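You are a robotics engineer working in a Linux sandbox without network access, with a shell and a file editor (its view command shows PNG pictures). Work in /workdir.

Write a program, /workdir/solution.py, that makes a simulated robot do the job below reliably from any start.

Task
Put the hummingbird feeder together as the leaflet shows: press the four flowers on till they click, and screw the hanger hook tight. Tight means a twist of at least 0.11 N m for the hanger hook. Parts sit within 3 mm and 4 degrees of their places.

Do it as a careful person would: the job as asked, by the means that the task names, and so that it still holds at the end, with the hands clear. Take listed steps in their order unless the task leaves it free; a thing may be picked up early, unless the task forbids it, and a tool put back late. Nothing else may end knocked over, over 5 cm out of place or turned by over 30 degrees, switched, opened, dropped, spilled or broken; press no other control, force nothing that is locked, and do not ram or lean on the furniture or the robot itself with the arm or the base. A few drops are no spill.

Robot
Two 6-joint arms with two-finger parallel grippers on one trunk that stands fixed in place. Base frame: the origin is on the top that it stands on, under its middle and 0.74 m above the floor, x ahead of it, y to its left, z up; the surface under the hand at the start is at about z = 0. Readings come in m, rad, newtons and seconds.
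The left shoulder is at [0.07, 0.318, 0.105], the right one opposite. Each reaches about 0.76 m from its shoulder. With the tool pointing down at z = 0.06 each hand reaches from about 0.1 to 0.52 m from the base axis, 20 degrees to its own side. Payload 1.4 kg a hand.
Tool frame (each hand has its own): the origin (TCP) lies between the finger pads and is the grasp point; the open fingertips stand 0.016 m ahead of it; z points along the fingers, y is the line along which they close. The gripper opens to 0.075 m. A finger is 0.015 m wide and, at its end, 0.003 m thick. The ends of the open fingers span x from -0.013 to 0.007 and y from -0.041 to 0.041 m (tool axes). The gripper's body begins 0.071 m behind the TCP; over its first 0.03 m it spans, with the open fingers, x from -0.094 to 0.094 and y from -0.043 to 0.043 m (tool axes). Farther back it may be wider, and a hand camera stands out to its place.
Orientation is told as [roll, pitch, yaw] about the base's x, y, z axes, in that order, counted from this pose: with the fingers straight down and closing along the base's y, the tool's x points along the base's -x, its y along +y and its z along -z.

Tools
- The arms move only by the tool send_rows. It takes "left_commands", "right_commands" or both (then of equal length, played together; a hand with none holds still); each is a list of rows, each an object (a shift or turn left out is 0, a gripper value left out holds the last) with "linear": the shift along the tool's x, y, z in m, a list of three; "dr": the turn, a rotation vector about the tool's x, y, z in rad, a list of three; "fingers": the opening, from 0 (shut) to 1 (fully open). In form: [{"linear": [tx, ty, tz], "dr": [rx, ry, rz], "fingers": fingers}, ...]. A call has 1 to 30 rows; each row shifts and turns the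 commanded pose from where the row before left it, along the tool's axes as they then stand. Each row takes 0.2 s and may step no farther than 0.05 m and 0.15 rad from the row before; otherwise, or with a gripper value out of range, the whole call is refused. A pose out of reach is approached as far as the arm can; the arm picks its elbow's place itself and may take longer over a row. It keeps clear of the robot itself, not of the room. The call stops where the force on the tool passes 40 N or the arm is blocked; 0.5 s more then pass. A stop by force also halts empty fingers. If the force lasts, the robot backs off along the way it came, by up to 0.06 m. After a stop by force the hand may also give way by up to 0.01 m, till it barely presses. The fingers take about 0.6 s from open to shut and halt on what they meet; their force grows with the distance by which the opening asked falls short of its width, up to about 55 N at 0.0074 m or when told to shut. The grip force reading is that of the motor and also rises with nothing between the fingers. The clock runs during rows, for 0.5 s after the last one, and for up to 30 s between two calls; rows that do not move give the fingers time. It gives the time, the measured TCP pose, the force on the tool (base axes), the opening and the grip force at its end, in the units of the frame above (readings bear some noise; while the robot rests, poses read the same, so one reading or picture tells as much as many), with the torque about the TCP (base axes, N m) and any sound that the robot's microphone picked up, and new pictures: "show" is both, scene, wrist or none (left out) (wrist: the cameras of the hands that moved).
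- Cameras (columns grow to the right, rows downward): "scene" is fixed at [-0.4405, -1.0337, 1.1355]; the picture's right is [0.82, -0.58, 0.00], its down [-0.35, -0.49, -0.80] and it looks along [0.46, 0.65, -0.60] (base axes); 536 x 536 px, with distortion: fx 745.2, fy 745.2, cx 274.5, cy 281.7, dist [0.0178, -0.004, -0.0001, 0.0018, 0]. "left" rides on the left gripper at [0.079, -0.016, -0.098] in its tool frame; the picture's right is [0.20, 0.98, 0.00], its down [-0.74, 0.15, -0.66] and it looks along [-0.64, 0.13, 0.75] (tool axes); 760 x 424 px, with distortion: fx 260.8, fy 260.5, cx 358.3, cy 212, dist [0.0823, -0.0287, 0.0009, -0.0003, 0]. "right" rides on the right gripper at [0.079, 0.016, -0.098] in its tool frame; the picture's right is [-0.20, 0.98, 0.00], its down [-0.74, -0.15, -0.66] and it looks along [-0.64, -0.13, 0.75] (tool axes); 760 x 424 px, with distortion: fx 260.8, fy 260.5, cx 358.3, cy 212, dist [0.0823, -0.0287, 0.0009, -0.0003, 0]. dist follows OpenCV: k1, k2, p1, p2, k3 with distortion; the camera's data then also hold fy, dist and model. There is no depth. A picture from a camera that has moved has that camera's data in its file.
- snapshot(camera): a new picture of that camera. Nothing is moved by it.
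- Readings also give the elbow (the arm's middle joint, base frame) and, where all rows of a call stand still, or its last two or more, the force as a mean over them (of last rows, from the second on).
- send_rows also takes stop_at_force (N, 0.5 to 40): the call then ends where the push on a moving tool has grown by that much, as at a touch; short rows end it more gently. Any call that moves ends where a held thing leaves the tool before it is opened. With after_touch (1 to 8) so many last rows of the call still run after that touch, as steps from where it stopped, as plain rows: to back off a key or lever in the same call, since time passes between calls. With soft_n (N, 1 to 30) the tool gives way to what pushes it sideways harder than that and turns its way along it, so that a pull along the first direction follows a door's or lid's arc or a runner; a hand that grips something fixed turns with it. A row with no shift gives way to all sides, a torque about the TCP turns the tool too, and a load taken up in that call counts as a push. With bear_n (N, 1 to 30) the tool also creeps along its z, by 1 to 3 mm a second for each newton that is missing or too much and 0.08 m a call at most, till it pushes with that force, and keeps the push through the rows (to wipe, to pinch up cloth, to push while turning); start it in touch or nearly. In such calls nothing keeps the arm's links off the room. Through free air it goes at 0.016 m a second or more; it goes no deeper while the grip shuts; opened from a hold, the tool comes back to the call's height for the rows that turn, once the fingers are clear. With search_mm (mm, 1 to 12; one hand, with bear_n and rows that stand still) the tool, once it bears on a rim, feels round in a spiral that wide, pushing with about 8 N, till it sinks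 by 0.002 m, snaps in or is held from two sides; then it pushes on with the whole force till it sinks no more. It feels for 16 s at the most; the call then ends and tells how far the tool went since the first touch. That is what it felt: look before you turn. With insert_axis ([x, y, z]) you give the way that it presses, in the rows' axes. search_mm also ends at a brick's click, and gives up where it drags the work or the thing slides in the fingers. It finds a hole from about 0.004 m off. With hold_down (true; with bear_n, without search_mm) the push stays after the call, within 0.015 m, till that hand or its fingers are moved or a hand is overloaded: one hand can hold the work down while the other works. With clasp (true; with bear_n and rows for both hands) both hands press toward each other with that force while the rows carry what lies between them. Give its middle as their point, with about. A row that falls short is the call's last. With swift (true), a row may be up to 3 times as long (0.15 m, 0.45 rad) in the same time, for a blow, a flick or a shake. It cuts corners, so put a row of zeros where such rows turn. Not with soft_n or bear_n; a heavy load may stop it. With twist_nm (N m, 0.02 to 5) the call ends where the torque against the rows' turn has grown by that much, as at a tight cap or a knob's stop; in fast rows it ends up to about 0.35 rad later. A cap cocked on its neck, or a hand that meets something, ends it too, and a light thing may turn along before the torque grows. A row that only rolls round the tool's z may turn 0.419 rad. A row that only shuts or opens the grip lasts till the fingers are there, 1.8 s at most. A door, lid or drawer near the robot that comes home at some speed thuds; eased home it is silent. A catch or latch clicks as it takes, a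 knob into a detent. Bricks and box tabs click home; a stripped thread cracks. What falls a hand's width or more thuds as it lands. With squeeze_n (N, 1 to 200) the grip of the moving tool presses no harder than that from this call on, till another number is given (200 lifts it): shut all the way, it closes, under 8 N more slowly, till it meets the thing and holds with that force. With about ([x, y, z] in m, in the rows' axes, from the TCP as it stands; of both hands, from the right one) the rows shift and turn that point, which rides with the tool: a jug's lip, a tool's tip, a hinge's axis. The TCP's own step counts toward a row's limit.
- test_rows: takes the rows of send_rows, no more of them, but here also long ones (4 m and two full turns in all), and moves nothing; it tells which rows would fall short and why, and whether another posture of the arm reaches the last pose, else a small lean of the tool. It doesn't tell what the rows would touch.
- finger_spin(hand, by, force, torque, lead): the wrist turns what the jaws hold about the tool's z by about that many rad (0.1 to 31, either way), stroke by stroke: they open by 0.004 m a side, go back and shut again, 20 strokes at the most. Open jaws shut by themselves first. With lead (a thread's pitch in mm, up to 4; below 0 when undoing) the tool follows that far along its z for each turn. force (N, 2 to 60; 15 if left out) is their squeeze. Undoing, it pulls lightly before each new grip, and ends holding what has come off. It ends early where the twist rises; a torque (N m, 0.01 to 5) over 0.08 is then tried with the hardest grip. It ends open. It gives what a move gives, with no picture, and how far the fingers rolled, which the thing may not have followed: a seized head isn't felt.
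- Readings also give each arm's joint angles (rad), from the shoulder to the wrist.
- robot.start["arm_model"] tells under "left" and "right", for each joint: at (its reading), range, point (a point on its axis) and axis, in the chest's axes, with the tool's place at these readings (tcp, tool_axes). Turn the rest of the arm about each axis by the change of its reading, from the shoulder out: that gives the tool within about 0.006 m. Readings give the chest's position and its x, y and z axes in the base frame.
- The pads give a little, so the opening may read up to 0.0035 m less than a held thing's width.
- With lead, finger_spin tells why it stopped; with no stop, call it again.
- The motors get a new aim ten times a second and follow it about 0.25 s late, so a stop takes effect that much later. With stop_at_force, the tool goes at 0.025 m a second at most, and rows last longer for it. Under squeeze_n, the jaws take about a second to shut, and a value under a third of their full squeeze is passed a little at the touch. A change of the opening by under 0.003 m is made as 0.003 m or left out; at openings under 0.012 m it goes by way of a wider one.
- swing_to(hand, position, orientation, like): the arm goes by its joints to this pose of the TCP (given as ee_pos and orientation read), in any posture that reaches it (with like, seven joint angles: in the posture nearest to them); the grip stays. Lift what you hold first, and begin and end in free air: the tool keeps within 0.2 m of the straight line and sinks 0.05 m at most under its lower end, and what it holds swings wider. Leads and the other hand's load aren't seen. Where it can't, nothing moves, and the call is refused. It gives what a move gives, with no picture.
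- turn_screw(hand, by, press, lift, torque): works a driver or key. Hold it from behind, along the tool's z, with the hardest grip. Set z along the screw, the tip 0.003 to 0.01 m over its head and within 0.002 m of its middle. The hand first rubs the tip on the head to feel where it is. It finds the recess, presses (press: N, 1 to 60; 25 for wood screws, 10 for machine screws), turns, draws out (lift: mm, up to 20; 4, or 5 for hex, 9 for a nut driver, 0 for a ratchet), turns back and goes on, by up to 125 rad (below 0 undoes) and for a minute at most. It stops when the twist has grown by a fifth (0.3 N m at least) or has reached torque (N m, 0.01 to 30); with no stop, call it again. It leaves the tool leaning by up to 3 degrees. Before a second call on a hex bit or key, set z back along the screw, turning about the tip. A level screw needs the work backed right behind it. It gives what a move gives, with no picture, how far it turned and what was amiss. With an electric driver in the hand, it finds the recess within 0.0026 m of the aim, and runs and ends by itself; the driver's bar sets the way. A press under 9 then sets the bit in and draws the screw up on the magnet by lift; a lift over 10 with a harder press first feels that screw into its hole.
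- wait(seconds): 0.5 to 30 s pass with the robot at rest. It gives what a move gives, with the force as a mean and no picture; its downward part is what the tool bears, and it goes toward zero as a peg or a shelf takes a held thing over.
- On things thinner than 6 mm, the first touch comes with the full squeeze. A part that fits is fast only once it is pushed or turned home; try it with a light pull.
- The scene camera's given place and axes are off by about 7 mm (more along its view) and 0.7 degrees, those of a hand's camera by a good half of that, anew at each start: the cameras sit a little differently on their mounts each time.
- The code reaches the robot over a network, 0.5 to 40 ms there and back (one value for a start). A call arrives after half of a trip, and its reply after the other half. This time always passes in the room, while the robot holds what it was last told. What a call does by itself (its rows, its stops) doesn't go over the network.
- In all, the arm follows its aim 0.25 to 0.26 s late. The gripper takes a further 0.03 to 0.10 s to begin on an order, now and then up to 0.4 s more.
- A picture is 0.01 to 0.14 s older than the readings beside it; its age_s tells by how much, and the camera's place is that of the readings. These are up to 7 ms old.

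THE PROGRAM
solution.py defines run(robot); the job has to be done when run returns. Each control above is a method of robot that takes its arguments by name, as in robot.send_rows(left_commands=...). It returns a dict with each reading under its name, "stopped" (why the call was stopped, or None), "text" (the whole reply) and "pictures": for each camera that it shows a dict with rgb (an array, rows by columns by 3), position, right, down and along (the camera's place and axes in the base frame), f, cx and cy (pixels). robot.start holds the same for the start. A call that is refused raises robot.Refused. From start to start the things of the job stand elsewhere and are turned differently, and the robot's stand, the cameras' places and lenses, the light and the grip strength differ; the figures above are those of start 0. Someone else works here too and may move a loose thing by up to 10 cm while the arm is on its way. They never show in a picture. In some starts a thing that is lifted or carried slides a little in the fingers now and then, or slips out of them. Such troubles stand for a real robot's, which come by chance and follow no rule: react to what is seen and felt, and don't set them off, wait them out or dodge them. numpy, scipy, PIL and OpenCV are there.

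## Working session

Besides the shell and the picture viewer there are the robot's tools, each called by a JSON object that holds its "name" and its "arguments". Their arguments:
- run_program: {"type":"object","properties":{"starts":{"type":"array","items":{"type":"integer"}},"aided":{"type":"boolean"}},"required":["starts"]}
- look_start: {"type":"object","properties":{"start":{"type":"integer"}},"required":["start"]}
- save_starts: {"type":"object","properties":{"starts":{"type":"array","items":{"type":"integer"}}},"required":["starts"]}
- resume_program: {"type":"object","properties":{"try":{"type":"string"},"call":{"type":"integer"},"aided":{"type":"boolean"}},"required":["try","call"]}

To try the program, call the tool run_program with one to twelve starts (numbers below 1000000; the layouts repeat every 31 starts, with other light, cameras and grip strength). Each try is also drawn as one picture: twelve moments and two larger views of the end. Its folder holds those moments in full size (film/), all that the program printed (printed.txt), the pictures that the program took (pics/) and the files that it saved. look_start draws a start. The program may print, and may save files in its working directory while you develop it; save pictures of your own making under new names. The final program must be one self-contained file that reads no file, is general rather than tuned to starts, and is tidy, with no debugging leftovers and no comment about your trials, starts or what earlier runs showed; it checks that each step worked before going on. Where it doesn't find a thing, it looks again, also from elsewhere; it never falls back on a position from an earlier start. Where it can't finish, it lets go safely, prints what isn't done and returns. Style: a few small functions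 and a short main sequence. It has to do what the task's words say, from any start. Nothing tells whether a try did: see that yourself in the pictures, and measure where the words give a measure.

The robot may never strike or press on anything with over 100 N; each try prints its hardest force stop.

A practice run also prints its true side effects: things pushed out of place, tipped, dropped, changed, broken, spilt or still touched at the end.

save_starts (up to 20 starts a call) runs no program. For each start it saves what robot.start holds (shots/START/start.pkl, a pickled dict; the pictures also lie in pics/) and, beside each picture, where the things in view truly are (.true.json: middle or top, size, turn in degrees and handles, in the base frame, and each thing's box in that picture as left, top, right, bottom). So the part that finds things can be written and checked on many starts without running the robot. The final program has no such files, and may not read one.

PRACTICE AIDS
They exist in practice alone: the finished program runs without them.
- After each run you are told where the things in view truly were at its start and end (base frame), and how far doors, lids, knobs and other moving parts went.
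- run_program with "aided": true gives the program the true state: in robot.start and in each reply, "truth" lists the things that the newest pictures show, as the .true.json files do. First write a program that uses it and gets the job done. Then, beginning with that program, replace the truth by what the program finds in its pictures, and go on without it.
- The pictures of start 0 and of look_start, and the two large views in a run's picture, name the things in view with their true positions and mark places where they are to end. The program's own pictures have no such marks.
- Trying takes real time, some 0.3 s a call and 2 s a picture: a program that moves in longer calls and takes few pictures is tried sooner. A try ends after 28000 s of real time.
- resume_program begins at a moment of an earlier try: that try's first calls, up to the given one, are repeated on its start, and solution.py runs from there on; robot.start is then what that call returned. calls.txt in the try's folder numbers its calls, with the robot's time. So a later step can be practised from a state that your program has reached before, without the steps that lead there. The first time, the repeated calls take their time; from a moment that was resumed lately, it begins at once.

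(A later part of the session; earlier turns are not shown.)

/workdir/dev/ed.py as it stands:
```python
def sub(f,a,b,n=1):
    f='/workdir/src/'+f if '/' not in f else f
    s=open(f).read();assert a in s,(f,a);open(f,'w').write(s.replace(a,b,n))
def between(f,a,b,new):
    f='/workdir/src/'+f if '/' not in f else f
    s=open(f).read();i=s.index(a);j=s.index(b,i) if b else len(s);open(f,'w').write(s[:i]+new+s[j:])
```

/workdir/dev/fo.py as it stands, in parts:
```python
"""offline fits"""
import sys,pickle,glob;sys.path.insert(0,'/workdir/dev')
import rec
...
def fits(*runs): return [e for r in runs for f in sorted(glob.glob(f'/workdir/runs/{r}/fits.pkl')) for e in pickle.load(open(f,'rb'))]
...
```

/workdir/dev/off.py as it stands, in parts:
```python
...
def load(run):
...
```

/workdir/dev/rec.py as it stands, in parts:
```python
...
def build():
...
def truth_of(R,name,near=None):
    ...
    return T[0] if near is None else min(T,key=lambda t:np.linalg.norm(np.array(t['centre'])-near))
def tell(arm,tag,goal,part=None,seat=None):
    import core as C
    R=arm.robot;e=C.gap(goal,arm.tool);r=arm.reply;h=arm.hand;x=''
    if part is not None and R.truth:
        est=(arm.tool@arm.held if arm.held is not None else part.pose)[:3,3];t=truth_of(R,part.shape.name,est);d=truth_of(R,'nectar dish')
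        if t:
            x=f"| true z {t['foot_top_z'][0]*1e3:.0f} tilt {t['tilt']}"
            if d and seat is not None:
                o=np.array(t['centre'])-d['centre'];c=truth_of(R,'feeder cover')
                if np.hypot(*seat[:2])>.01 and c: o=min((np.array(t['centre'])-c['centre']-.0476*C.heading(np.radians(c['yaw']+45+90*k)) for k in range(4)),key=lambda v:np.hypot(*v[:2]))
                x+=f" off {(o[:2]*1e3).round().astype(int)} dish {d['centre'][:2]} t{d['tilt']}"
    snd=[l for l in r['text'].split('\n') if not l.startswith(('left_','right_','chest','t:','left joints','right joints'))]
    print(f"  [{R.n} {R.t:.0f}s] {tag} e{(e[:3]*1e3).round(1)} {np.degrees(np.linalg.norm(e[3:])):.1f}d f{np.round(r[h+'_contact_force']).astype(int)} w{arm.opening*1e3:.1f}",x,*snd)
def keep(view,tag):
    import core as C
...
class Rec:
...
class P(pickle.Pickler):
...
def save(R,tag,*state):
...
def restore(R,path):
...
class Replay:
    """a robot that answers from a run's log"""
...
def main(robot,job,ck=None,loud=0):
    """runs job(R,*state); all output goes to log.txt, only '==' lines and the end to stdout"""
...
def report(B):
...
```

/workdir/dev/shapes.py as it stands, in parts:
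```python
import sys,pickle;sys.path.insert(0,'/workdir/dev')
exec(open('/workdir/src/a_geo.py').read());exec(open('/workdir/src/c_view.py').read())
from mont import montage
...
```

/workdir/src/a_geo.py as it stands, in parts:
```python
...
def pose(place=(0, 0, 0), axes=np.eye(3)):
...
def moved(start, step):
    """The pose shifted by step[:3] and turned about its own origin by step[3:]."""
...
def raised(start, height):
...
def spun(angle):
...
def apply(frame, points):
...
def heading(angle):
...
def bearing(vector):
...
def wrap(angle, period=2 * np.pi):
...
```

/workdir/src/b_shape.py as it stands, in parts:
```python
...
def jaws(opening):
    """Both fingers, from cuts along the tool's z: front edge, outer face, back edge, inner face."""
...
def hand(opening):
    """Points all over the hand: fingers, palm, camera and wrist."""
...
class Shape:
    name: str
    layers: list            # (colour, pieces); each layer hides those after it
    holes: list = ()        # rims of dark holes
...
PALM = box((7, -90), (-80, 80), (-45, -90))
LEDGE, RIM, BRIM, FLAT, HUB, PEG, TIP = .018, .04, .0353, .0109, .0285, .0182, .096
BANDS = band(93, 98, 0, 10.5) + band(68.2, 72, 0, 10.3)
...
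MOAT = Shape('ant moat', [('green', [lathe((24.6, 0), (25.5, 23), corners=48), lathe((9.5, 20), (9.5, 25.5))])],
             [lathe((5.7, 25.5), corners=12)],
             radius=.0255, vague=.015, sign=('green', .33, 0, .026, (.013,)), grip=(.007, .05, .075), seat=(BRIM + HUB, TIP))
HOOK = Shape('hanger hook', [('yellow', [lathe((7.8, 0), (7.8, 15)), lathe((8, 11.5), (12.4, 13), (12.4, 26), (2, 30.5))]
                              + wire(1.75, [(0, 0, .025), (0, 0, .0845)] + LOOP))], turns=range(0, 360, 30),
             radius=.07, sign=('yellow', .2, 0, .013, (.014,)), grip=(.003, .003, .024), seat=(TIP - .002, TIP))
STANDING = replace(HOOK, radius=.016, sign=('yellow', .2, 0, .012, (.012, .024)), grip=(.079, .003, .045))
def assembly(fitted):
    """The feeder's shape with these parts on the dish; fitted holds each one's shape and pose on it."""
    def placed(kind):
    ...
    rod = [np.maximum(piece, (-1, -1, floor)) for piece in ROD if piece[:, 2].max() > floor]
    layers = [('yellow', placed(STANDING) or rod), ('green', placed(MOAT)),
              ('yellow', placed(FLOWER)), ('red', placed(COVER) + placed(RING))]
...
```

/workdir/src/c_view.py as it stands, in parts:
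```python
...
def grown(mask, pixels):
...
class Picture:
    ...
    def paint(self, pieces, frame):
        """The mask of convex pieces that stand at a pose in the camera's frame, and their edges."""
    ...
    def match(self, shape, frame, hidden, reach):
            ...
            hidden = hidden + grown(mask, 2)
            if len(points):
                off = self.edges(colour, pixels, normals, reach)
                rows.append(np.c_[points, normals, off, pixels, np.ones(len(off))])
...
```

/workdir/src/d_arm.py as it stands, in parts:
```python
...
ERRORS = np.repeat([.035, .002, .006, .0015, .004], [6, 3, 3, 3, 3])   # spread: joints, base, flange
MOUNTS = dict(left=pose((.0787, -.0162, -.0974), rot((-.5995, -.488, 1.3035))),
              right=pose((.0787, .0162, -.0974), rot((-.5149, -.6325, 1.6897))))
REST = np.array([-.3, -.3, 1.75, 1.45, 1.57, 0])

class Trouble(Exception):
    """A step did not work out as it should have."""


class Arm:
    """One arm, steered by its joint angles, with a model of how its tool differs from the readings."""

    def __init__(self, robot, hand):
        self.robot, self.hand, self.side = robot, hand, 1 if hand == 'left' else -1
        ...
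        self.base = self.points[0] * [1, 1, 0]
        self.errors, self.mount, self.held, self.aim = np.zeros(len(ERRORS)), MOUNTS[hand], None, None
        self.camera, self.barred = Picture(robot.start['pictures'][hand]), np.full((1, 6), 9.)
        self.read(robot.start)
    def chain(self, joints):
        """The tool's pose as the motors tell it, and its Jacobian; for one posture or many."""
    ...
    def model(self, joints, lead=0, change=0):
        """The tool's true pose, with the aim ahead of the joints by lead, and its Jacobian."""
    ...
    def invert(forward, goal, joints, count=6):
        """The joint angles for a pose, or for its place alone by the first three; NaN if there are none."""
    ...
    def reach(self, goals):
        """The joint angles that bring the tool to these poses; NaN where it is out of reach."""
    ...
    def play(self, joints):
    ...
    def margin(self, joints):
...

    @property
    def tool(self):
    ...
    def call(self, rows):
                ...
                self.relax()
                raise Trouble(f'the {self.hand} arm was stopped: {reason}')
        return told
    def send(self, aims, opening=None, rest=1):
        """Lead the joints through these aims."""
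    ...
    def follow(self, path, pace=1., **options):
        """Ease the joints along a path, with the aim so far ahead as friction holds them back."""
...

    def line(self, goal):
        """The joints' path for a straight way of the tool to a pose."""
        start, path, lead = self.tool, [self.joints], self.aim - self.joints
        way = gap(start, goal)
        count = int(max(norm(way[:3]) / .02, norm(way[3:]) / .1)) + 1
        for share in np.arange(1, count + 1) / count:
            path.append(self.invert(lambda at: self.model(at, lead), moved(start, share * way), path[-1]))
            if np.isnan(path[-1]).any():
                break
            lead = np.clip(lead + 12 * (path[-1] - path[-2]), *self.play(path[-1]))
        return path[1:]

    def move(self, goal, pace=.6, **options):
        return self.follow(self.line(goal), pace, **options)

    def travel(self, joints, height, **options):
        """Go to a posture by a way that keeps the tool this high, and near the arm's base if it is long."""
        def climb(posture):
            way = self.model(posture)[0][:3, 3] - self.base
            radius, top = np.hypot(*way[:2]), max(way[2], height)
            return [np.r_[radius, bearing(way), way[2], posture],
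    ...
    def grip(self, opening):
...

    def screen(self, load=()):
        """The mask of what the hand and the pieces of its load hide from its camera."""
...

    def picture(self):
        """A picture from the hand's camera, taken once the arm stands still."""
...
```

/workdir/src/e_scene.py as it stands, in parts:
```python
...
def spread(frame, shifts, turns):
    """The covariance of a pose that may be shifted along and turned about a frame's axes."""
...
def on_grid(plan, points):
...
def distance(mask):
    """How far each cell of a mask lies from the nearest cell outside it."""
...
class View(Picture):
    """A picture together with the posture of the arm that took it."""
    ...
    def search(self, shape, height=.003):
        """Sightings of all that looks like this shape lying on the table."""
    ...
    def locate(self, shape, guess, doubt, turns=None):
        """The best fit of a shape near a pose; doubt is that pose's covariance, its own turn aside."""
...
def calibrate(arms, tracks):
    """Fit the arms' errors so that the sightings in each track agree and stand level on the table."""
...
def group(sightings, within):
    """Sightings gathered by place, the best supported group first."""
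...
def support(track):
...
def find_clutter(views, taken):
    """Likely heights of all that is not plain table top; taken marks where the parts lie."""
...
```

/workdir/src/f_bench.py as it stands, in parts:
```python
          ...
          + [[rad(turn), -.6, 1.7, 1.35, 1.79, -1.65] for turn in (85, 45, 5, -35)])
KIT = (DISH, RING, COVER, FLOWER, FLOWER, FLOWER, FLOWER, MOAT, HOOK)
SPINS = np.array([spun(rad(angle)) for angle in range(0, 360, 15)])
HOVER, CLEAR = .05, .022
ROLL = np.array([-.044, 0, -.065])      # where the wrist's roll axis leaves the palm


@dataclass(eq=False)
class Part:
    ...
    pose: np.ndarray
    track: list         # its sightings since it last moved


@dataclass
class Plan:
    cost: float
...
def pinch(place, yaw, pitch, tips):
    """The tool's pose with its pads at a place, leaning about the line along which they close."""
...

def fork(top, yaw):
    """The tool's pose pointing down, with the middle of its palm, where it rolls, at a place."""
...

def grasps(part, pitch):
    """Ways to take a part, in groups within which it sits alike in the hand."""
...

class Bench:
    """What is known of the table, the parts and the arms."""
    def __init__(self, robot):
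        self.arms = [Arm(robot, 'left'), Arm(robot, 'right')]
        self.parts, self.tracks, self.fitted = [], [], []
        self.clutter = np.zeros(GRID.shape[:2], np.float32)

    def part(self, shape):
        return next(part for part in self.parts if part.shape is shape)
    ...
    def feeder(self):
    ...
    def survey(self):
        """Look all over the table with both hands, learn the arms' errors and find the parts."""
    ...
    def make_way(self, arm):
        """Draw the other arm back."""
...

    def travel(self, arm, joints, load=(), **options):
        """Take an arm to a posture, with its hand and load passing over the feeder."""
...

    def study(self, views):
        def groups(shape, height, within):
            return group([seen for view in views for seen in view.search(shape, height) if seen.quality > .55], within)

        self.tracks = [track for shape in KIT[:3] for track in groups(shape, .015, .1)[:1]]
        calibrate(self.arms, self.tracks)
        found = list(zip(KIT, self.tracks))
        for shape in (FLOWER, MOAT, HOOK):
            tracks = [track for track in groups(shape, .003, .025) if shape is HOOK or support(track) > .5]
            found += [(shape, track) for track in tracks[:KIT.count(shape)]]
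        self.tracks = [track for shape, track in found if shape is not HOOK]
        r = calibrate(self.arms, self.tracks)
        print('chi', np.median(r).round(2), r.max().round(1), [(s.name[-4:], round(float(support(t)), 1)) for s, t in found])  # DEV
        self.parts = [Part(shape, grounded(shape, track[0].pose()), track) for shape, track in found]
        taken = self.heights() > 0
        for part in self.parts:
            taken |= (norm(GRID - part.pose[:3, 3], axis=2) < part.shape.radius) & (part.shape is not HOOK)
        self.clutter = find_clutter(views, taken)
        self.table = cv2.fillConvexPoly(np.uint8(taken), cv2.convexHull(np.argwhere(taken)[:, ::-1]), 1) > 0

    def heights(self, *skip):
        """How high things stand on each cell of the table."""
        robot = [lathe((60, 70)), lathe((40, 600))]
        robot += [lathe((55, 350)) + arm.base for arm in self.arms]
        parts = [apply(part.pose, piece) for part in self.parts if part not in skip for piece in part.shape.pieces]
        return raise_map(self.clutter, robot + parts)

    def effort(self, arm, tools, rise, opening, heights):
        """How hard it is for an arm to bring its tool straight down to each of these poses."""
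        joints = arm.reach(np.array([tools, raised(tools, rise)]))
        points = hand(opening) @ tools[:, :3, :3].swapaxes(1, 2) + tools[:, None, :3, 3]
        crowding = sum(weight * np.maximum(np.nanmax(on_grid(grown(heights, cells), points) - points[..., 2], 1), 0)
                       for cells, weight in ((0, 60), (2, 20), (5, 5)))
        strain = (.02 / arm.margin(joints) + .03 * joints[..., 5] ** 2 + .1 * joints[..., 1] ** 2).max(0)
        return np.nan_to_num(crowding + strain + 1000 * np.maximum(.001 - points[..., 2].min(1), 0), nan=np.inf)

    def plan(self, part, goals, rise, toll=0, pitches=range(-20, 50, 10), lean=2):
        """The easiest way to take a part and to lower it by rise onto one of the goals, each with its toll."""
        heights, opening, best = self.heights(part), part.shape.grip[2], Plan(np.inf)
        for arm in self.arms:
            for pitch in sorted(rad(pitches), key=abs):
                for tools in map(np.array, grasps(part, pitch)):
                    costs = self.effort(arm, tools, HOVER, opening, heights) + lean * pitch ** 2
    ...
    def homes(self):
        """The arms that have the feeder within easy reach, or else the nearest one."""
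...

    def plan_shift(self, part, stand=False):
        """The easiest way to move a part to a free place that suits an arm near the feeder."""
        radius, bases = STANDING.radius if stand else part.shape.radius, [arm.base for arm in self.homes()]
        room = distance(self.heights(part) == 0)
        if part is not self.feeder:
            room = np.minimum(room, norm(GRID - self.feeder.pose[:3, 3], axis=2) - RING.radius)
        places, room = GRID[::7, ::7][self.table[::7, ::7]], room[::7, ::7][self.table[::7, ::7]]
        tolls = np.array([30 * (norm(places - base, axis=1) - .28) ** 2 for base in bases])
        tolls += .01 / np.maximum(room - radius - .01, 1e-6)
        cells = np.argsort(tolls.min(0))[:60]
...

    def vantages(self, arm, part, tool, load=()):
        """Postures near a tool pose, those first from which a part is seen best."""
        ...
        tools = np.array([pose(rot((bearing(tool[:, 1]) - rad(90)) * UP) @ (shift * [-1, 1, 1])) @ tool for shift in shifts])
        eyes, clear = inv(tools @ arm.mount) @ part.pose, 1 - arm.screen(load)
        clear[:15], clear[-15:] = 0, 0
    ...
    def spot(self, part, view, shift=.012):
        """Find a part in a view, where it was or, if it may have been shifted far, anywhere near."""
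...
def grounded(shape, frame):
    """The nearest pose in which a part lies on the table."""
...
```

```bash
cd /workdir; cp -r src /tmp/src_bak1; cat > /tmp/e.py <<'E'
import sys;sys.path.insert(0,'/workdir/dev')
from ed import *
# shapes
sub('b_shape.py',"""    layers = [('yellow', placed(STANDING) or rod), ('green', placed(MOAT)),""",
"""    layers = [(None, placed(STANDING)[2:]), ('yellow', placed(STANDING)[:2] or rod), ('green', placed(MOAT)),""")
sub('b_shape.py',"# (colour, pieces); each layer hides those after it","# (colour or None, pieces); each layer hides those after it")
sub('c_view.py',"            if len(points):\n                off =","            if colour and len(points):\n                off =")
# arm
sub('d_arm.py','''should have."""

''','''should have."""


class Slip(Trouble):
    """What was between the fingers has left them."""

''')
sub('d_arm.py',"                raise Trouble(f'the {self.hand} arm was stopped: {reason}')","                raise (Slip if 'left the tool' in reason else Trouble)(f'the {self.hand} arm was stopped: {reason}')")
sub('d_arm.py',"""        self.errors, self.mount, self.held, self.aim = np.zeros(len(ERRORS)), MOUNTS[hand], None, None
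""","""        self.errors, self.mount, self.aim = np.zeros(len(ERRORS)), MOUNTS[hand], None
        self.load, self.held = None, None       # the part in the fingers, and its pose in the tool's frame
""")
between('d_arm.py',"    def line(self","    def move(",'''    def line(self, goal):
        """The joints' path for a straight way of the tool to a pose; it leans where the wrist is at its end."""
        def forward(joints):
            return self.model(joints, lead)

        start, path, lead = self.tool, [self.joints], self.aim - self.joints
        way = gap(start, goal)
        count = int(max(norm(way[:3]) / .02, norm(way[3:]) / .1)) + 1
        for share in np.arange(1, count + 1) / count:
            frame = moved(start, share * way)
            joints = self.invert(forward, frame, path[-1])
            if self.margin(joints) < .02:
                joints = self.invert(forward, frame, np.clip(joints, *(self.limits + [.02, -.02]).T), 3)
            path.append(joints)
            if np.isnan(joints).any():
                break
            lead = np.clip(lead + 12 * (joints - path[-2]), *self.play(joints))
        return path[1:]

''')
between('d_arm.py',"    def screen(self","    def picture(",'''    def cargo(self):
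        """The pieces of the load, in the tool's frame."""
        return [apply(self.held, piece) for piece in self.load.shape.pieces] if self.load else []

    def screen(self, pieces=()):
        """The mask of what the hand and these pieces in it hide from its camera."""
        return grown(self.camera.paint([*jaws(self.opening), PALM, *pieces], inv(self.mount))[0], 3)

    def twist(self):
        """The torque of the wrist's motor, clockwise as seen from above."""
        wrench = np.r_[self.reply[self.hand + '_contact_force'], self.reply[self.hand + '_moment']]
        return self.side * wrench @ self.chain(self.joints)[1][:, 5]

''')
# bench
between('f_bench.py',"def fork(","def grasps(",'''def astride(arm, top, rolls):
    """Postures with the hand as upright as can be and the middle of its palm, where it rolls, at a place."""
    turns = [rot(bearing(top - arm.base) * UP) @ DOWN @ rot((0, -lean, 0)) for lean in rad(range(7))]
    joints = arm.reach(np.array([pose(top - axes @ ROLL, axes) for axes in turns]))
    return np.array([np.r_[joints[np.isfinite(joints[:, 0]).argmax(), :5], -arm.side * roll] for roll in rolls])


''')
between('f_bench.py',"    def travel(self, arm","    def study(",'''    def travel(self, arm, joints, **options):
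        """Take an arm to a posture, with its hand and load passing over the feeder."""
        points = np.concatenate([hand(arm.opening), *arm.cargo()])
        hang = max(-(points @ tool[2, :3]).min() for tool in arm.chain(np.array([arm.joints, joints]))[0])
        arm.travel(joints, max(piece[:, 2].max() for piece in self.feeder.shape.pieces) + CLEAR + hang, **options)

''')
between('f_bench.py',"    def effort(self","    def plan(self",'''    def effort(self, arm, tools, rise, opening, heights):
        """How hard it is for an arm to bring its tool straight down to each of these poses."""
        joints = arm.reach(np.array([tools, raised(tools, rise)]))
        strain = (.02 / arm.margin(joints) + .03 * joints[..., 5] ** 2 + .1 * joints[..., 1] ** 2).max(0)
        return np.nan_to_num(crowding(tools, opening, heights) + strain, nan=np.inf)

    def awkward(self, arm):
        """How hard it is for an arm to roll its hand over the feeder."""
        postures = astride(arm, apply(self.feeder.pose, (TIP + CROWN) * UP), np.linspace(-SWEEP, SWEEP + SLACK, 12))
        if np.isnan(postures).any():
            return np.inf
        tools = arm.model(postures)[0]
        return crowding(tools, .075, self.heights(self.feeder)).max() + 20 * norm(tools[6, :2, 2])

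''')
sub('f_bench.py',"class Bench:",'''def crowding(tools, opening, heights):
    """How near the hand comes to the table and to things on it, at each of these poses."""
    points = hand(opening) @ tools[:, :3, :3].swapaxes(1, 2) + tools[:, None, :3, 3]
    near = sum(weight * np.maximum(np.nanmax(on_grid(grown(heights, cells), points) - points[..., 2], 1), 0)
               for cells, weight in ((0, 60), (2, 20), (5, 5)))
    return near + 1000 * np.maximum(.001 - points[..., 2].min(1), 0)


class Bench:''')
sub('f_bench.py',"leaves the palm\n","leaves the palm\nSWEEP, SLACK = 1.57, .28                # the wrist's roll each way, and how far the hook's loop trails it\n")
sub('f_bench.py',"def vantages(self, arm, part, tool, load=()):","def vantages(self, arm, part, tool):")
sub('f_bench.py',"1 - arm.screen(load)","1 - arm.screen(arm.cargo())")
sub('b_shape.py',"LEDGE, RIM, BRIM, FLAT, HUB, PEG, TIP = .018, .04, .0353, .0109, .0285, .0182, .096","LEDGE, RIM, BRIM, FLAT, HUB, PEG, TIP, CROWN = .018, .04, .0353, .0109, .0285, .0182, .096, .117")
E
python /tmp/e.py; cat > /tmp/t.py <<'E'
import sys;sys.path.insert(0,'/workdir/dev')
from fo import *
for s in (1,22,29):
    R=rec.Rec(rec.Replay(f'/workdir/runs/014_start{s}'));B,=rec.restore(R,f'/workdir/runs/014_start{s}/ck_p2.pkl');h=B.part(HOOK)
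    print(s,B.feeder.pose[:2,3],[B.awkward(a) for a in B.arms],h.pose[:3,2:].T.round(2))
    for st in (True,False):
        p=B.plan_shift(h,st);print(s,st,p.cost,p.arm and (p.arm.hand,np.degrees(p.pitch),(p.release@inv(p.grasp)@h.pose)[:3,2:].T.round(2).tolist(),B.effort(p.arm,np.array([p.grasp,p.release]),HOVER,.024,B.heights(h)),p.arm.reach(np.array([p.grasp,p.release])).round(2)))
E
python /tmp/t.py
```

```text
1 [ 0.19206922 -0.00846283] [9.206177885486124, 25.095220273873217] [[-0.25 -0.97 -0.06]
 [ 0.23  0.42  0.01]]
1 True 1.71457576674767 ('left', 33.0, [[-0.0, -0.0, 1.0], [0.33, 0.16, -0.0]], array([1.49023523, 0.1024589 ]), array([[-0.06, -0.54,  2.64,  0.8 ,  2.12,  1.17],
       [-0.13,  0.44,  2.08,  0.99,  0.57,  1.09]]))
1 False 0.38282803983139085 ('left', 0.0, [[-0.87, 0.49, -0.06], [0.38, 0.14, 0.01]], array([0.06951824, 0.05547152]), array([[-0.57, -0.2 ,  2.42,  0.89,  1.58,  0.72],
       [ 0.47,  0.34,  1.85,  0.92,  1.57, -0.07]]))
22 [0.36040897 0.14629022] [0.018920578897016625, inf] [[ 0.98  0.13 -0.12]
 [ 0.46  0.5   0.01]]
22 True inf None
22 False 1.4905055223152215 ('left', 20.0, [[-0.61, 0.79, -0.12], [0.28, 0.32, 0.01]], array([0.41820465, 0.2838546 ]), array([[-0.46,  0.82,  1.08,  0.89,  1.42, -0.36],
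       [-0.25, -0.11,  2.34,  1.05,  1.84,  1.94]]))
29 [ 0.25032896 -0.18431914] [inf, 0.6456600161749225] [[-0.69 -0.72 -0.03]
 [ 0.41  0.22  0.01]]
29 True 0.7837776440102876 ('right', 33.0, [[-0.0, 0.0, 1.0], [0.33, -0.37, 0.0]], array([0.53744693, 0.11239443]), array([[ 1.04,  0.88,  1.02,  0.64,  1.66,  0.09],
       [-0.86,  0.25,  2.32,  0.75,  0.55,  1.24]]))
29 False 1.5596481061788061 ('right', 29.999999999999996, [[-0.88, 0.48, -0.03], [0.41, -0.42, 0.01]], array([0.566195  , 0.02839044]), array([[ 1.04,  0.94,  0.89,  0.76,  1.65,  0.09],
       [-0.22, -0.05,  2.33,  0.32,  1.69,  0.13]]))
```

```bash
cd /workdir; cat > /tmp/t.py <<'E'
import sys;sys.path.insert(0,'/workdir/dev')
from fo import *
R=rec.Replay('/workdir/runs/014_start29');a=Arm(R,'left')
for q in [REST,SURVEY[1],SURVEY[6],[0,-.6,1.7,1.35,1.57,0],[0,-.6,1.55,1.35,1.57,0],[0,-.6,1.5,1.5,1.57,0],[0,-.45,1.5,1.45,1.57,0],[0,-.8,1.7,1.45,1.57,0],[0,-.6,1.6,1.45,1.57,0]]:
    q=np.r_[0,q[1:]];T=a.model(q)[0];P=apply(T,hand(.075))-a.base;low=P[P[:,2]<.235]
    print(q,(T[:3,3]-a.base).round(3),'pitch',np.degrees(np.arcsin(T[0,2])).round(),'lowest',P[:,2].min().round(3),'r of low',low[:,0].min().round(2) if len(low) else '',low[:,0].max().round(2) if len(low) else '')
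E
python /tmp/t.py
```

```text
[ 0.   -0.3   1.75  1.45  1.57  0.  ] [ 0.192 -0.     0.2  ] pitch 13.0 lowest 0.183 r of low 0.18 0.23
[ 0.   -0.6   1.7   1.35  1.35  1.65] [ 0.21  -0.079  0.311] pitch 37.0 lowest 0.275 r of low  
[ 0.   -0.6   1.7   1.35  1.79 -1.65] [0.21  0.079 0.311] pitch 37.0 lowest 0.275 r of low  
[ 0.   -0.6   1.7   1.35  1.57  0.  ] [ 0.181 -0.     0.271] pitch 39.0 lowest 0.255 r of low  
[ 0.   -0.6   1.55  1.35  1.57  0.  ] [ 0.185 -0.     0.318] pitch 47.0 lowest 0.298 r of low  
[ 0.   -0.6   1.5   1.5   1.57  0.  ] [ 0.155 -0.     0.313] pitch 42.0 lowest 0.296 r of low  
[ 0.   -0.45  1.5   1.45  1.57  0.  ] [ 0.196 -0.     0.295] pitch 36.0 lowest 0.278 r of low  
[ 0.   -0.8   1.7   1.45  1.57  0.  ] [ 0.125 -0.     0.285] pitch 45.0 lowest 0.269 r of low  
[ 0.   -0.6   1.6   1.45  1.57  0.  ] [ 0.164 -0.     0.29 ] pitch 39.0 lowest 0.273 r of low  
```

```bash
cd /workdir; cat > /tmp/e.py <<'E'
import sys;sys.path.insert(0,'/workdir/dev')
from ed import *
sub('d_arm.py',"REST = np.array([-.3, -.3, 1.75, 1.45, 1.57, 0])","REST = np.array([-.3, -.6, 1.7, 1.35, 1.57, 0])")
between('f_bench.py',"    def travel(self, arm","    def study(",'''    def travel(self, arm, joints, **options):
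        """Take an arm to a posture, with its hand and load passing over the other parts."""
        points = np.concatenate([hand(arm.opening), *arm.cargo()])
        hang = max(-(points @ tool[2, :3]).min() for tool in arm.chain(np.array([arm.joints, joints]))[0])
        top = max(part.points()[:, 2].max() for part in self.parts if part is not arm.load)
        arm.travel(joints, top + CLEAR + hang, **options)

''')
sub('f_bench.py',"""since it last moved
""","""since it last moved

    def points(self):
        return apply(self.pose, np.concatenate(self.shape.pieces))
""")
between('f_bench.py',"    def study(","    def heights(",'''    def study(self, views):
        """Find the feeder and the parts that are still to go on it, the large ones first."""
        def find(shape, height, within):
            sightings = [seen for view in views for seen in view.search(shape, height) if seen.quality > .55]
            tracks = [track for track in group(sightings, within) if shape is HOOK or support(track) > .5]
            tracks = tracks[:wanted.count(shape)]
            self.tracks += tracks * (shape is not HOOK)
            return [Part(shape, None, track) for track in tracks]

        def settle():
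            r = calibrate(self.arms, self.tracks)
            print('chi', np.median(r).round(2), r.max().round(1), [(p.shape.name[-4:], round(float(support(p.track)), 1)) for p in self.parts])  # DEV
            for part in self.parts:
                part.pose = grounded(part.shape, part.track[0].pose())

        wanted = [assembly(self.fitted) if self.fitted else DISH, *KIT[len(self.fitted):]]
        self.parts = find(wanted[0], .015, .1)
        if not self.parts:
            raise Trouble('the dish is not to be seen')
        self.parts += [part for shape in (RING, COVER) if shape in wanted for part in find(shape, .015, .1)]
        settle()
        for view in views:
            view.hidden = view.hidden + view.paint(self.feeder.shape.pieces, inv(view.eye) @ self.feeder.pose)[0]
        self.parts += [part for shape in (FLOWER, MOAT, HOOK) if shape in wanted for part in find(shape, .003, .025)]
        settle()
        if self.table is None:
            taken = self.heights() > 0
            for part in self.parts:
                taken |= (norm(GRID - part.pose[:3, 3], axis=2) < part.shape.radius) & (part.shape is not HOOK)
            self.clutter = find_clutter(self.dev_views, taken)
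            self.table = cv2.fillConvexPoly(np.uint8(taken), cv2.convexHull(np.argwhere(taken)[:, ::-1]), 1) > 0

'''.replace("self.dev_views","views"))
sub('f_bench.py',"KIT = (DISH, RING,","KIT = (RING,")
sub('f_bench.py',"self.clutter = np.zeros(GRID.shape[:2], np.float32)","self.clutter, self.table = np.zeros(GRID.shape[:2], np.float32), None")
between('f_bench.py',"    def part(self","    @property",'''    def part(self, *shapes):
        """The loose part of such a shape that lies nearest to the feeder."""
        parts = [part for part in self.parts if part.shape in shapes]
        if not parts:
            raise Trouble(f'the {shapes[0].name} is not to be seen')
        return min(parts, key=lambda part: norm((part.pose - self.feeder.pose)[:2, 3]))

''')
between('f_bench.py',"    def plan_shift(","        places, room",'''    def plan_shift(self, part, stand=False):
        """The easiest way to move a part to a free place that suits an arm near the feeder."""
        radius, bases = STANDING.radius if stand else part.shape.radius, [arm.base for arm in self.homes()]
        heights = self.heights(part)
        if part is self.feeder:
            radius, room = RING.radius, np.minimum(distance(heights == 0) + .02, distance(heights < .2) - .08)
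        else:
            room = np.minimum(distance(heights == 0), norm(GRID - self.feeder.pose[:3, 3], axis=2) - RING.radius)
''')
E
python /tmp/e.py; cat > src/g_task.py <<'E'
# ---------------------------------------------------------------- picking and placing

NUDGES = [.001 * max(k - 1, 0) ** .5 * heading(2.4 * k) for k in range(18)]


def nearest(poses, to):
    return min(poses, key=lambda frame: norm(gap(frame, to) * np.repeat([1, .1], 3)))


def holds(arm):
    width = arm.load.shape.grip[1]
    return abs(arm.opening - width) < min(.005, .7 * width)


def glance(arm):
    """A view from the hand; a load is checked in it, and then hidden from further fits."""
    view = View(arm)
    if arm.load:
        shape, tool = arm.load.shape, arm.tool
        if not holds(arm):
            raise Slip(f'the {shape.name} slipped')
        doubt = spread(tool, (.003, .002, .0015), (.03, .06, .03))
        seen = view.locate(shape, tool @ arm.held, doubt, None if shape is FLOWER else (0,))
        print('   held', round(seen.share, 2), (1000 * gap(arm.held, arm.mount @ seen.frame)).round(1))  # DEV
        keep(view, 'held%.0f' % (100 * seen.share))  # DEV
        if seen.share > .4:
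            arm.held = arm.mount @ seen.frame
        view.hidden = arm.screen(arm.cargo())
    return view


def look(bench, arm, part, tool):
    """Find a part from near a tool pose, trying several vantages."""
    for joints in filter(arm.allows, bench.vantages(arm, part, tool)):
        bench.travel(arm, joints, opening=None if arm.load else .075)
        view = glance(arm)
        if bench.spot(part, view):
            return view
    raise Trouble(f'the {part.shape.name} is not where it was')


def lower(arm, tool, beyond=.004, step=.01):
    """Lower the tool step by step onto a pose and a little beyond; returns how far over it it stops."""
    drift, start = np.zeros(3), gap(tool, arm.tool)[2]
    for height in np.linspace(start, -beyond, 2 + int(max(start + beyond, 0) / step))[1:]:
        arm.move(pose(height * UP - drift) @ tool, .3)
        miss = gap(raised(tool, height), arm.tool)[:3]
        tell(arm, 'down %.0f' % (1000 * height), raised(tool, height))  # DEV
        if miss[2] > .0055:
            break
        drift += miss * [.6, .6, 0]
    return height + miss[2]


def take(bench, part, planner):
    """Pick a part up as the planner says, after a close look at it; returns the plan."""
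    for _ in range(12):
        plan = planner()
        if plan.arm is None:
            raise Trouble(f'the {part.shape.name} is out of reach')
        arm = plan.arm
        print(' take', part.shape.name, arm.hand, 'cost %.2f pitch %.0f' % (plan.cost, np.degrees(plan.pitch)), arm.reach(plan.grasp).round(2))  # DEV
        bench.make_way(arm)
        if not all(map(arm.allows, arm.reach(np.array([plan.grasp, plan.release])))):
            continue
        look(bench, arm, part, raised(plan.grasp, HOVER))
        grasp = nearest(np.concatenate(grasps(part, plan.pitch)), plan.grasp)
        if norm(gap(grasp, plan.grasp)[:3]) < .025:
            break
    else:
        raise Trouble(f'there is no way to take the {part.shape.name}')
    arm.move(raised(grasp, .04), opening=part.shape.grip[2])
    if lower(arm, grasp, 0, .017) > .006:
        raise Trouble(f'the fingers met something by the {part.shape.name}')
    arm.grip(0)
    arm.load, arm.held, part.track = part, inv(arm.tool) @ part.pose, []
    tell(arm, 'shut', grasp)  # DEV
    arm.move(raised(grasp, HOVER))
    if not holds(arm):
        raise Trouble(f'the fingers missed the {part.shape.name}')
    return plan


def let_go(arm, rise):
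    part, arm.load = arm.load, None
    arm.grip(part.shape.grip[2])
    part.pose = arm.tool @ arm.held
    arm.move(raised(arm.tool, rise))


def set_down(bench, arm, release):
    """Carry the load to a place on the table, given by the tool's pose there."""
    part = arm.load
    bench.travel(arm, arm.reach(raised(release, HOVER)))
    glance(arm)
    if part.shape.name == HOOK.name:
        part.shape = STANDING if (arm.tool @ arm.held)[2, 2] > .7 else HOOK
    lower(arm, grounded(part.shape, arm.tool @ arm.held) @ inv(arm.held), .003, .017)
    let_go(arm, HOVER + .05 * (part.shape is STANDING))
    part.pose = grounded(part.shape, part.pose)


def shift(bench, part):
    """Move a part to a better place on the table."""
    plan = take(bench, part, lambda: bench.plan_shift(part))
    set_down(bench, plan.arm, plan.release)


def fetch(bench, part, planner):
    """Pick a part up as the planner says, after moving it nearer if need be."""
    for bearable in (1, 2.5, 6):
        if planner().cost < max(bearable, bench.plan_shift(part).cost + .6):
            break
        shift(bench, part)
    return take(bench, part, planner)


def stand(bench, hook):
    """Stand the lying hook up on the table, so that it can be taken from above."""
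    plan = fetch(bench, hook, lambda: bench.plan_shift(hook, stand=True))
    set_down(bench, plan.arm, plan.release)


def make_room(bench):
    """Move what lies on the ring or where the ring is to go, and the feeder if it stands badly."""
    feeder = bench.feeder
    rings = [part for part in bench.parts if part.shape is RING]
    for part in bench.parts[1:]:
        if rings and part not in rings and any((abs(norm((part.points() - other.pose[:3, 3])[:, :2], axis=1) - .083)
                                                < reach).any() for other, reach in ((rings[0], .018), (feeder, .022))):
            shift(bench, part)
    trouble = min(map(bench.awkward, bench.arms))
    if rings:
        trouble += 200 * bench.clutter[norm(GRID - feeder.pose[:3, 3], axis=2) < RING.radius].max()
    print(' awkward %.1f' % trouble)  # DEV
    if trouble > 1.5 and len(bench.fitted) <= KIT.index(MOAT) and bench.plan_shift(feeder).cost < min(trouble, 10):
        shift(bench, feeder)


# ---------------------------------------------------------------- putting parts on the feeder

def upright(frame, on):
    """The pose at the origin of another and along its z that is otherwise turned like this one."""
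    return on @ spun(2 * np.arctan2(*Rotation.from_matrix(on[:3, :3].T @ frame[:3, :3]).as_quat()[2:]))


def press(arm):
    """Press down ever harder; tells whether something clicked."""
    joints, aim, tool, clicked = arm.joints, arm.aim, arm.tool, False
    for force in (7, 12, 16, 20, 24, 28):
        clicked = 'snap' in arm.send(np.linspace(arm.aim, arm.strain(joints, force), 4)[1:], rest=2)
        tell(arm, 'press %d' % force, tool)  # DEV
        if clicked or norm(gap(tool, arm.tool)[:3]) > .01 or norm(arm.reply[arm.hand + '_contact_force']) > 31:
            break
    arm.send(np.linspace(arm.aim, aim, 4)[1:])
    return clicked


def seats(bench, shape):
    """The free places for a part, in the feeder's frame."""
    if shape is not FLOWER:
        return [pose(shape.seat[0] * UP)]
    taken = [seat[:2, 3] for kind, seat in bench.fitted if kind is FLOWER]
    places = [np.r_[port[:, :2].mean(0), shape.seat[0]] for port in PORTS]
    return [pose(place) for place in places if all(norm(place[:2] - at) > .02 for at in taken)]


def sight(bench, arm):
    """Look at the load over the feeder; returns where it is from the feeder's foot."""
    bench.spot(bench.feeder, glance(arm), .004)
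    return apply(inv(bench.feeder.pose), (arm.tool @ arm.held)[:3, 3])


def start_thread(bench, arm):
    """If the held hook has gone over the rod's tip, give it a first turn; tells whether it is on."""
    offset = sight(bench, arm)
    print('   offset', (1000 * offset).round(1))  # DEV
    if norm(offset[:2]) > .003:
        return False
    axis = pose((arm.tool @ arm.held)[:3, 3])
    tools = np.array([raised(axis @ spun(-angle) @ inv(axis) @ arm.tool, -.002) for angle in np.arange(1, 7) / 10])
    path = arm.reach(tools)
    arm.follow(path[arm.margin(path) > .1], .6)
    offset = sight(bench, arm)
    print('   offset', (1000 * offset).round(1))  # DEV
    tell(arm, 'turned', tools[-1])  # DEV
    return norm(offset[:2]) < .0014


def offer(bench, part):
    """Fetch a part and lower it onto its seat; returns the arm, which still holds it, and the seat."""
    def planner():
        goals = np.concatenate([feeder.pose @ seat @ SPINS for seat in seats(bench, part.shape)])
        return bench.plan(part, goals, TIP + CLEAR - floor, lean=4)

    def goal(height):
        return upright(plan.release @ arm.held, feeder.pose @ raised(seat, height - floor)) @ inv(arm.held)

    feeder, (floor, entry) = bench.feeder, part.shape.seat
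    plan = fetch(bench, part, planner)
    arm = plan.arm
    seat = min(seats(bench, part.shape), key=lambda seat: norm((feeder.pose @ seat - plan.release @ arm.held)[:3, 3]))
    for nudges in np.reshape(NUDGES, (3, -1, 3)):
        look(bench, arm, feeder, goal(TIP + CLEAR))
        arm.move(goal(TIP + CLEAR))
        for nudge in nudges:
            arm.move(pose(nudge) @ goal(entry + .014), .4)
            sight(bench, arm)
            height = lower(arm, pose(nudge) @ goal(floor))
            if part.shape is STANDING:
                done = start_thread(bench, arm)
            else:
                done = height < .0055 and (part.shape is not FLOWER or press(arm))
            if done:
                return arm, seat
            if part.shape is FLOWER and height > .0055:
                arm.held = inv(arm.tool) @ raised(arm.tool @ arm.held, np.clip(entry - floor - height, -.003, .003))
            arm.move(raised(arm.tool, .008), .4)
        arm.move(goal(TIP + CLEAR), .4)
    raise Trouble(f'the {part.shape.name} does not go on')


def confirm(bench, arm, part, seat):
    """See that a part sits on its seat, and count it to the feeder."""
    feeder = bench.feeder
    feeder.track = []
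    arm.grip(.075)
    view = View(arm)
    seen = view.locate(part.shape, upright(part.pose, feeder.pose @ seat), spread(np.eye(4), (.002, .002, .003), [.03] * 3), (0,))
    keep(view, 'placed')  # DEV
    place = seen.pose()
    print('   placed', part.shape.name, round(seen.quality, 2), (1000 * (place - feeder.pose @ seat)[:3, 3]).round(1), 'tilt', np.degrees(place[:2, 2]).round(1))  # DEV
    frame = grounded(part.shape, place if part.shape in (RING, COVER) else feeder.pose)
    turn = spun(bearing(feeder.pose[:, 0]) - bearing(frame[:, 0]))
    bench.fitted = [(shape, turn @ at) for shape, at in bench.fitted]
    bench.fitted.append((part.shape, seat @ spun(bearing(place[:, 0]) - bearing(frame[:, 0]))))
    bench.parts.remove(part)
    feeder.shape, feeder.pose = assembly(bench.fitted), frame
    bench.spot(feeder, view, .004)
    tell(arm, 'done', arm.tool, part)  # DEV


def fit_on(bench, shape):
    """Put the next part on the feeder."""
    part = bench.part(shape, *[STANDING] * (shape is HOOK))
    if part.shape is HOOK:
        stand(bench, part)
    arm, seat = offer(bench, part)
    let_go(arm, max(HOVER, TIP + .01 - shape.seat[0]))
    confirm(bench, arm, part, seat)


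E
cat > src/h_screw.py <<'E'
# ---------------------------------------------------------------- screwing the hook tight

PITCH, RUN = .001, 7        # the thread's pitch, and the half turns for which it runs free
TIGHT = .23                 # N m beyond the wrist's friction; twice what is asked


def roll(arm, posture):
    """Roll the hand with the hook's loop between its fingers; the loop may knock about in them."""
    for _ in range(5):
        try:
            return arm.follow([posture], rest=2)
        except Slip:
            pass


def tighten(arm, force, friction):
    """Hold the feeder down by the hook's top and roll on in small steps; tells whether the hook is tight."""
    lower(arm, raised(arm.tool, -.006), .008, .004)
    aim = arm.strain(arm.joints, force, ROLL)
    arm.send(np.linspace(arm.aim, np.r_[aim[:5], arm.aim[5]], 4)[1:])
    for angle in np.arange(-arm.side * arm.joints[5], SWEEP + SLACK + .1, .09):
        try:
            arm.send([np.r_[aim[:5], -arm.side * angle]], rest=2)
        except Slip:
            print('   slip')  # DEV
            continue
        tell(arm, 'roll %.2f twist %.2f' % (angle, arm.twist()), arm.tool)  # DEV
        if arm.twist() > friction + TIGHT:
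            return True
    return False


def screw(bench):
    """Turn the hook by its loop, half a turn at a time, till it is tight."""
    def crown(stroke):
        return apply(feeder.pose, (HOOK.seat[0] + CROWN + .006 - PITCH * min(stroke, RUN + 1) / 2) * UP)

    def beside(height):
        return pinch(crown(0), bearing(crown(0) - arm.base), rad(30), crown(0)[2] + height)

    feeder, arm, frictions = bench.feeder, min(bench.arms, key=bench.awkward), []
    bench.make_way(arm)
    view = look(bench, arm, feeder, beside(.005))
    seen = view.locate(STANDING, feeder.pose @ bench.fitted[-1][1], spread(np.eye(4), [.002] * 3, [.01] * 3))
    keep(view, 'loop')  # DEV
    print('   loop', round(seen.quality, 2), np.degrees(bearing(seen.pose()[:, 0])).round())  # DEV
    arm.move(beside(.005))
    arm.move(beside(-.04))
    arm.follow(astride(arm, crown(0), [0]), .5)
    start = wrap(bearing(arm.tool[:, 0]) - bearing(seen.pose()[:, 0]), np.pi)
    for stroke in range(RUN + 8):
        first, last = astride(arm, crown(stroke), [start, SWEEP + SLACK])
        arm.follow([first])
        arm.grip(.013)
        arm.grip(.002)
        tell(arm, 'stroke %d' % stroke, arm.model(first)[0])  # DEV
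        if stroke <= RUN:
            roll(arm, last)
            frictions.append(arm.twist())
            tell(arm, 'rolled %.2f' % arm.twist(), arm.model(last)[0])  # DEV
        else:
            bench.tight = tighten(arm, min(2 * stroke + 2, 26), np.median(frictions))
            roll(arm, astride(arm, crown(stroke), [-arm.side * arm.joints[5] - .12])[0])
        arm.grip(.075)
        if bench.tight:
            break
        bench.spot(feeder, View(arm))
        save(arm.robot, 's%d' % stroke, bench)  # DEV
        start = -SWEEP
    arm.follow(astride(arm, crown(0), [0]))
    arm.follow([arm.reach(beside(-.04))], .5)
    arm.move(beside(.02))
    if not bench.tight:
        raise Trouble('the hook does not get tight')


# ---------------------------------------------------------------- the job

def withdraw(bench):
    """Put back what a hand still holds, and draw the arms back."""
    for arm in bench.arms:
        if arm.load and holds(arm):
            set_down(bench, arm, arm.load.pose @ inv(arm.held))
        arm.load = None
        if abs(arm.joints - REST).max() > .2:
            arm.grip(.075)
            bench.travel(arm, REST)


def assemble(bench):
    for shape in KIT[len(bench.fitted):]:
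        make_room(bench)
        fit_on(bench, shape)
        save(bench.arms[0].robot, 'p%d' % len(bench.fitted), bench)  # DEV
    screw(bench)
E
cat > /tmp/e.py <<'E'
import sys;sys.path.insert(0,'/workdir/dev')
from ed import *
sub('f_bench.py',"self.parts, self.tracks, self.fitted = [], [], []","self.parts, self.tracks, self.fitted, self.tight = [], [], [], False")
between('/workdir/dev/rec.py',"def tell(","def keep(",'''def tell(arm,tag,goal,part=None):
    import core as C
    R=arm.robot;e=C.gap(goal,arm.tool);r=arm.reply;h=arm.hand;x='';part=part or arm.load
    d=truth_of(R,'nectar dish')
    if part is not None and R.truth:
        est=(arm.tool@arm.held if arm.load else part.pose)[:3,3];t=truth_of(R,part.shape.name,est)
        if t:
            x=f"| true z {t['foot_top_z'][0]*1e3:.0f} tilt {t['tilt']}"
            if d and np.hypot(*(np.array(t['centre'])-d['centre'])[:2])<.08:
                o=np.array(t['centre'])-d['centre'];c=truth_of(R,'feeder cover')
                if part.shape is C.FLOWER and c: o=min((np.array(t['centre'])-c['centre']-.0476*C.heading(np.radians(c['yaw']+45+90*k)) for k in range(4)),key=lambda v:np.hypot(*v[:2]))
                x+=f" off {(o[:2]*1e3).round().astype(int)} dish {d['centre'][:2]} t{d['tilt']}"
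    elif d and tag.startswith(('roll','stroke')):
        t=truth_of(R,'hanger hook')
        if t: x=f"| z {t['foot_top_z'][0]*1e3:.0f} t{t['tilt']} yaw {t['yaw']:.0f} rel {(t['yaw']-d['yaw'])%360:.0f} dish {d['centre'][:2]} t{d['tilt']}"
    snd=[l for l in r['text'].split('\\n') if not l.startswith(('left_','right_','chest','t:','left joints','right joints'))]
    print(f"  [{R.n} {R.t:.0f}s] {tag} e{(e[:3]*1e3).round(1)} {np.degrees(np.linalg.norm(e[3:])):.1f}d f{np.round(r[h+'_contact_force']).astype(int)} w{arm.opening*1e3:.1f}",x,*snd)
''')
E
python /tmp/e.py; cat > solution.py <<'E'
import sys; sys.path.insert(0,'/workdir/dev')
import rec
C=rec.build();from core import *
rec.LIMIT[0]=1000
def job(R):
    B=Bench(R);B.survey();rec.report(B);rec.save(R,'p0',B)
    try: assemble(B)
    except Trouble as e:
        print('TROUBLE',e);rec.save(R,'trouble',B);raise
    withdraw(B);print('ALL DONE')
def run(robot):
    rec.main(robot,job)
E
cat > /tmp/t.py <<'E'
import sys;sys.path.insert(0,'/workdir/dev')
from fo import *
for s in (1,22,29):
    R=rec.Rec(rec.Replay(f'/workdir/runs/014_start{s}'));B=Bench(R);B.survey();rec.report(B)
    print([B.awkward(a) for a in B.arms]);p=B.plan_shift(B.feeder);print(p.cost,p.arm.hand,p.grasp[:3,3],p.release[:3,3])
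E
python /tmp/t.py; python -m pyflakes /tmp/core_*.py 2>/dev/null | tail -3
```

```text
Traceback (most recent call last):
  File "/tmp/t.py", line 4, in <module>
    R=rec.Rec(rec.Replay(f'/workdir/runs/014_start{s}'));B=Bench(R);B.survey();rec.report(B)
                                                                    ~~~~~~~~^^
  File "/tmp/core_75303.py", line 871, in survey
    arm.follow([posture], 1.3)
    ~~~~~~~~~~^^^^^^^^^^^^^^^^
  File "/tmp/core_75303.py", line 495, in follow
    return self.send(aims, **options)
           ~~~~~~~~~^^^^^^^^^^^^^^^^^
  File "/tmp/core_75303.py", line 477, in send
    return self.call(rows + [{}] * rest)
           ~~~~~~~~~^^^^^^^^^^^^^^^^^^^^
  File "/tmp/core_75303.py", line 457, in call
    self.read(self.robot.send_rows(**{self.hand + '_commands': rows[first:first + 30]}))
              ~~~~~~~~~~~~~~~~~~~~^^^^^^^^^^^^^^^^^^^^^^^^^^^^^^^^^^^^^^^^^^^^^^^^^^^^^
  File "/workdir/dev/rec.py", line 53, in call
    r=getattr(s.r,name)(**kw);s.n+=1;s.truth=r.get('truth',s.truth);s.t=r.get('t',s.t)
  File "/workdir/dev/rec.py", line 84, in call
    n,k,r=s.log[s.k];s.k+=1;assert n==name,(s.k,n,name)
                                   ^^^^^^^
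AssertionError: (6, 'wait', 'send_rows')
```

```bash
cd /workdir; sed -i 's/^for s in/C.REST=np.array([-.3, -.3, 1.75, 1.45, 1.57, 0])\nfor s in/' /tmp/t.py; python /tmp/t.py; grep -n "^REST" runs/014_start1/core.txt
```

```text
chi 1.46 9.8 [('dish', 5.6), ('ring', 3.7), ('over', 4.6)]
chi 1.19 9.9 [('dish', 5.6), ('ring', 3.7), ('over', 4.6), ('ower', 5.7), ('ower', 4.2), ('ower', 3.5), ('ower', 2.7), ('moat', 6.0), ('hook', 2.1)]
 dish [-6. -3.];  ring [-9. -0.]; cover [-12.   6.]; lower [-4. -2.]; lower [-5. -1.]; lower [-7. -2.]; lower [108. -48.];  moat [-6. -3.];  hook [-6.  0.]; 
[13.357620261241307, 31.255159031832672]
1.8013099805055173 left [ 0.18953402 -0.00540294  0.08186827] [0.21762497 0.08237503 0.08186827]
chi 1.78 7.1 [('dish', 4.5), ('ring', 4.1), ('over', 6.1)]
chi 1.14 7.1 [('dish', 4.5), ('ring', 4.1), ('over', 6.1), ('ower', 5.4), ('ower', 5.1), ('ower', 4.8), ('ower', 3.8), ('moat', 2.6), ('hook', 0.4)]
 dish [-10.   3.];  ring [-8. -2.]; cover [-6.  6.]; lower [-7.  1.]; lower [-8.  1.]; lower [-8.  3.]; lower [-7.  2.];  moat [-9.  1.];  hook [-10.  -1.]; 
[0.018094968446845293, inf]
0.47840046005225917 left [0.35213671 0.14951607 0.08186827] [0.32875565 0.19286932 0.08186827]
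chi 1.57 9.2 [('dish', 4.7), ('ring', 2.5), ('over', 4.0)]
chi 1.12 9.1 [('dish', 4.7), ('ring', 2.5), ('over', 4.0), ('ower', 7.9), ('ower', 2.6), ('ower', 1.3), ('ower', 0.6), ('moat', 4.1), ('hook', 0.8)]
 dish [-10. -10.];  ring [ -0. -13.]; cover [-20. -10.]; lower [-11.  -0.]; lower [-21.  -6.]; lower [-18.  -1.]; lower [254. 452.];  moat [-3.  1.];  hook [  8. -13.]; 
[inf, 0.05059396341178474]
0.5003736224597934 right [ 0.29397784 -0.23093228  0.08186827] [ 0.32875565 -0.22886932  0.08186827]
340:REST = np.array([-.3, -.3, 1.75, 1.45, 1.57, 0])
```

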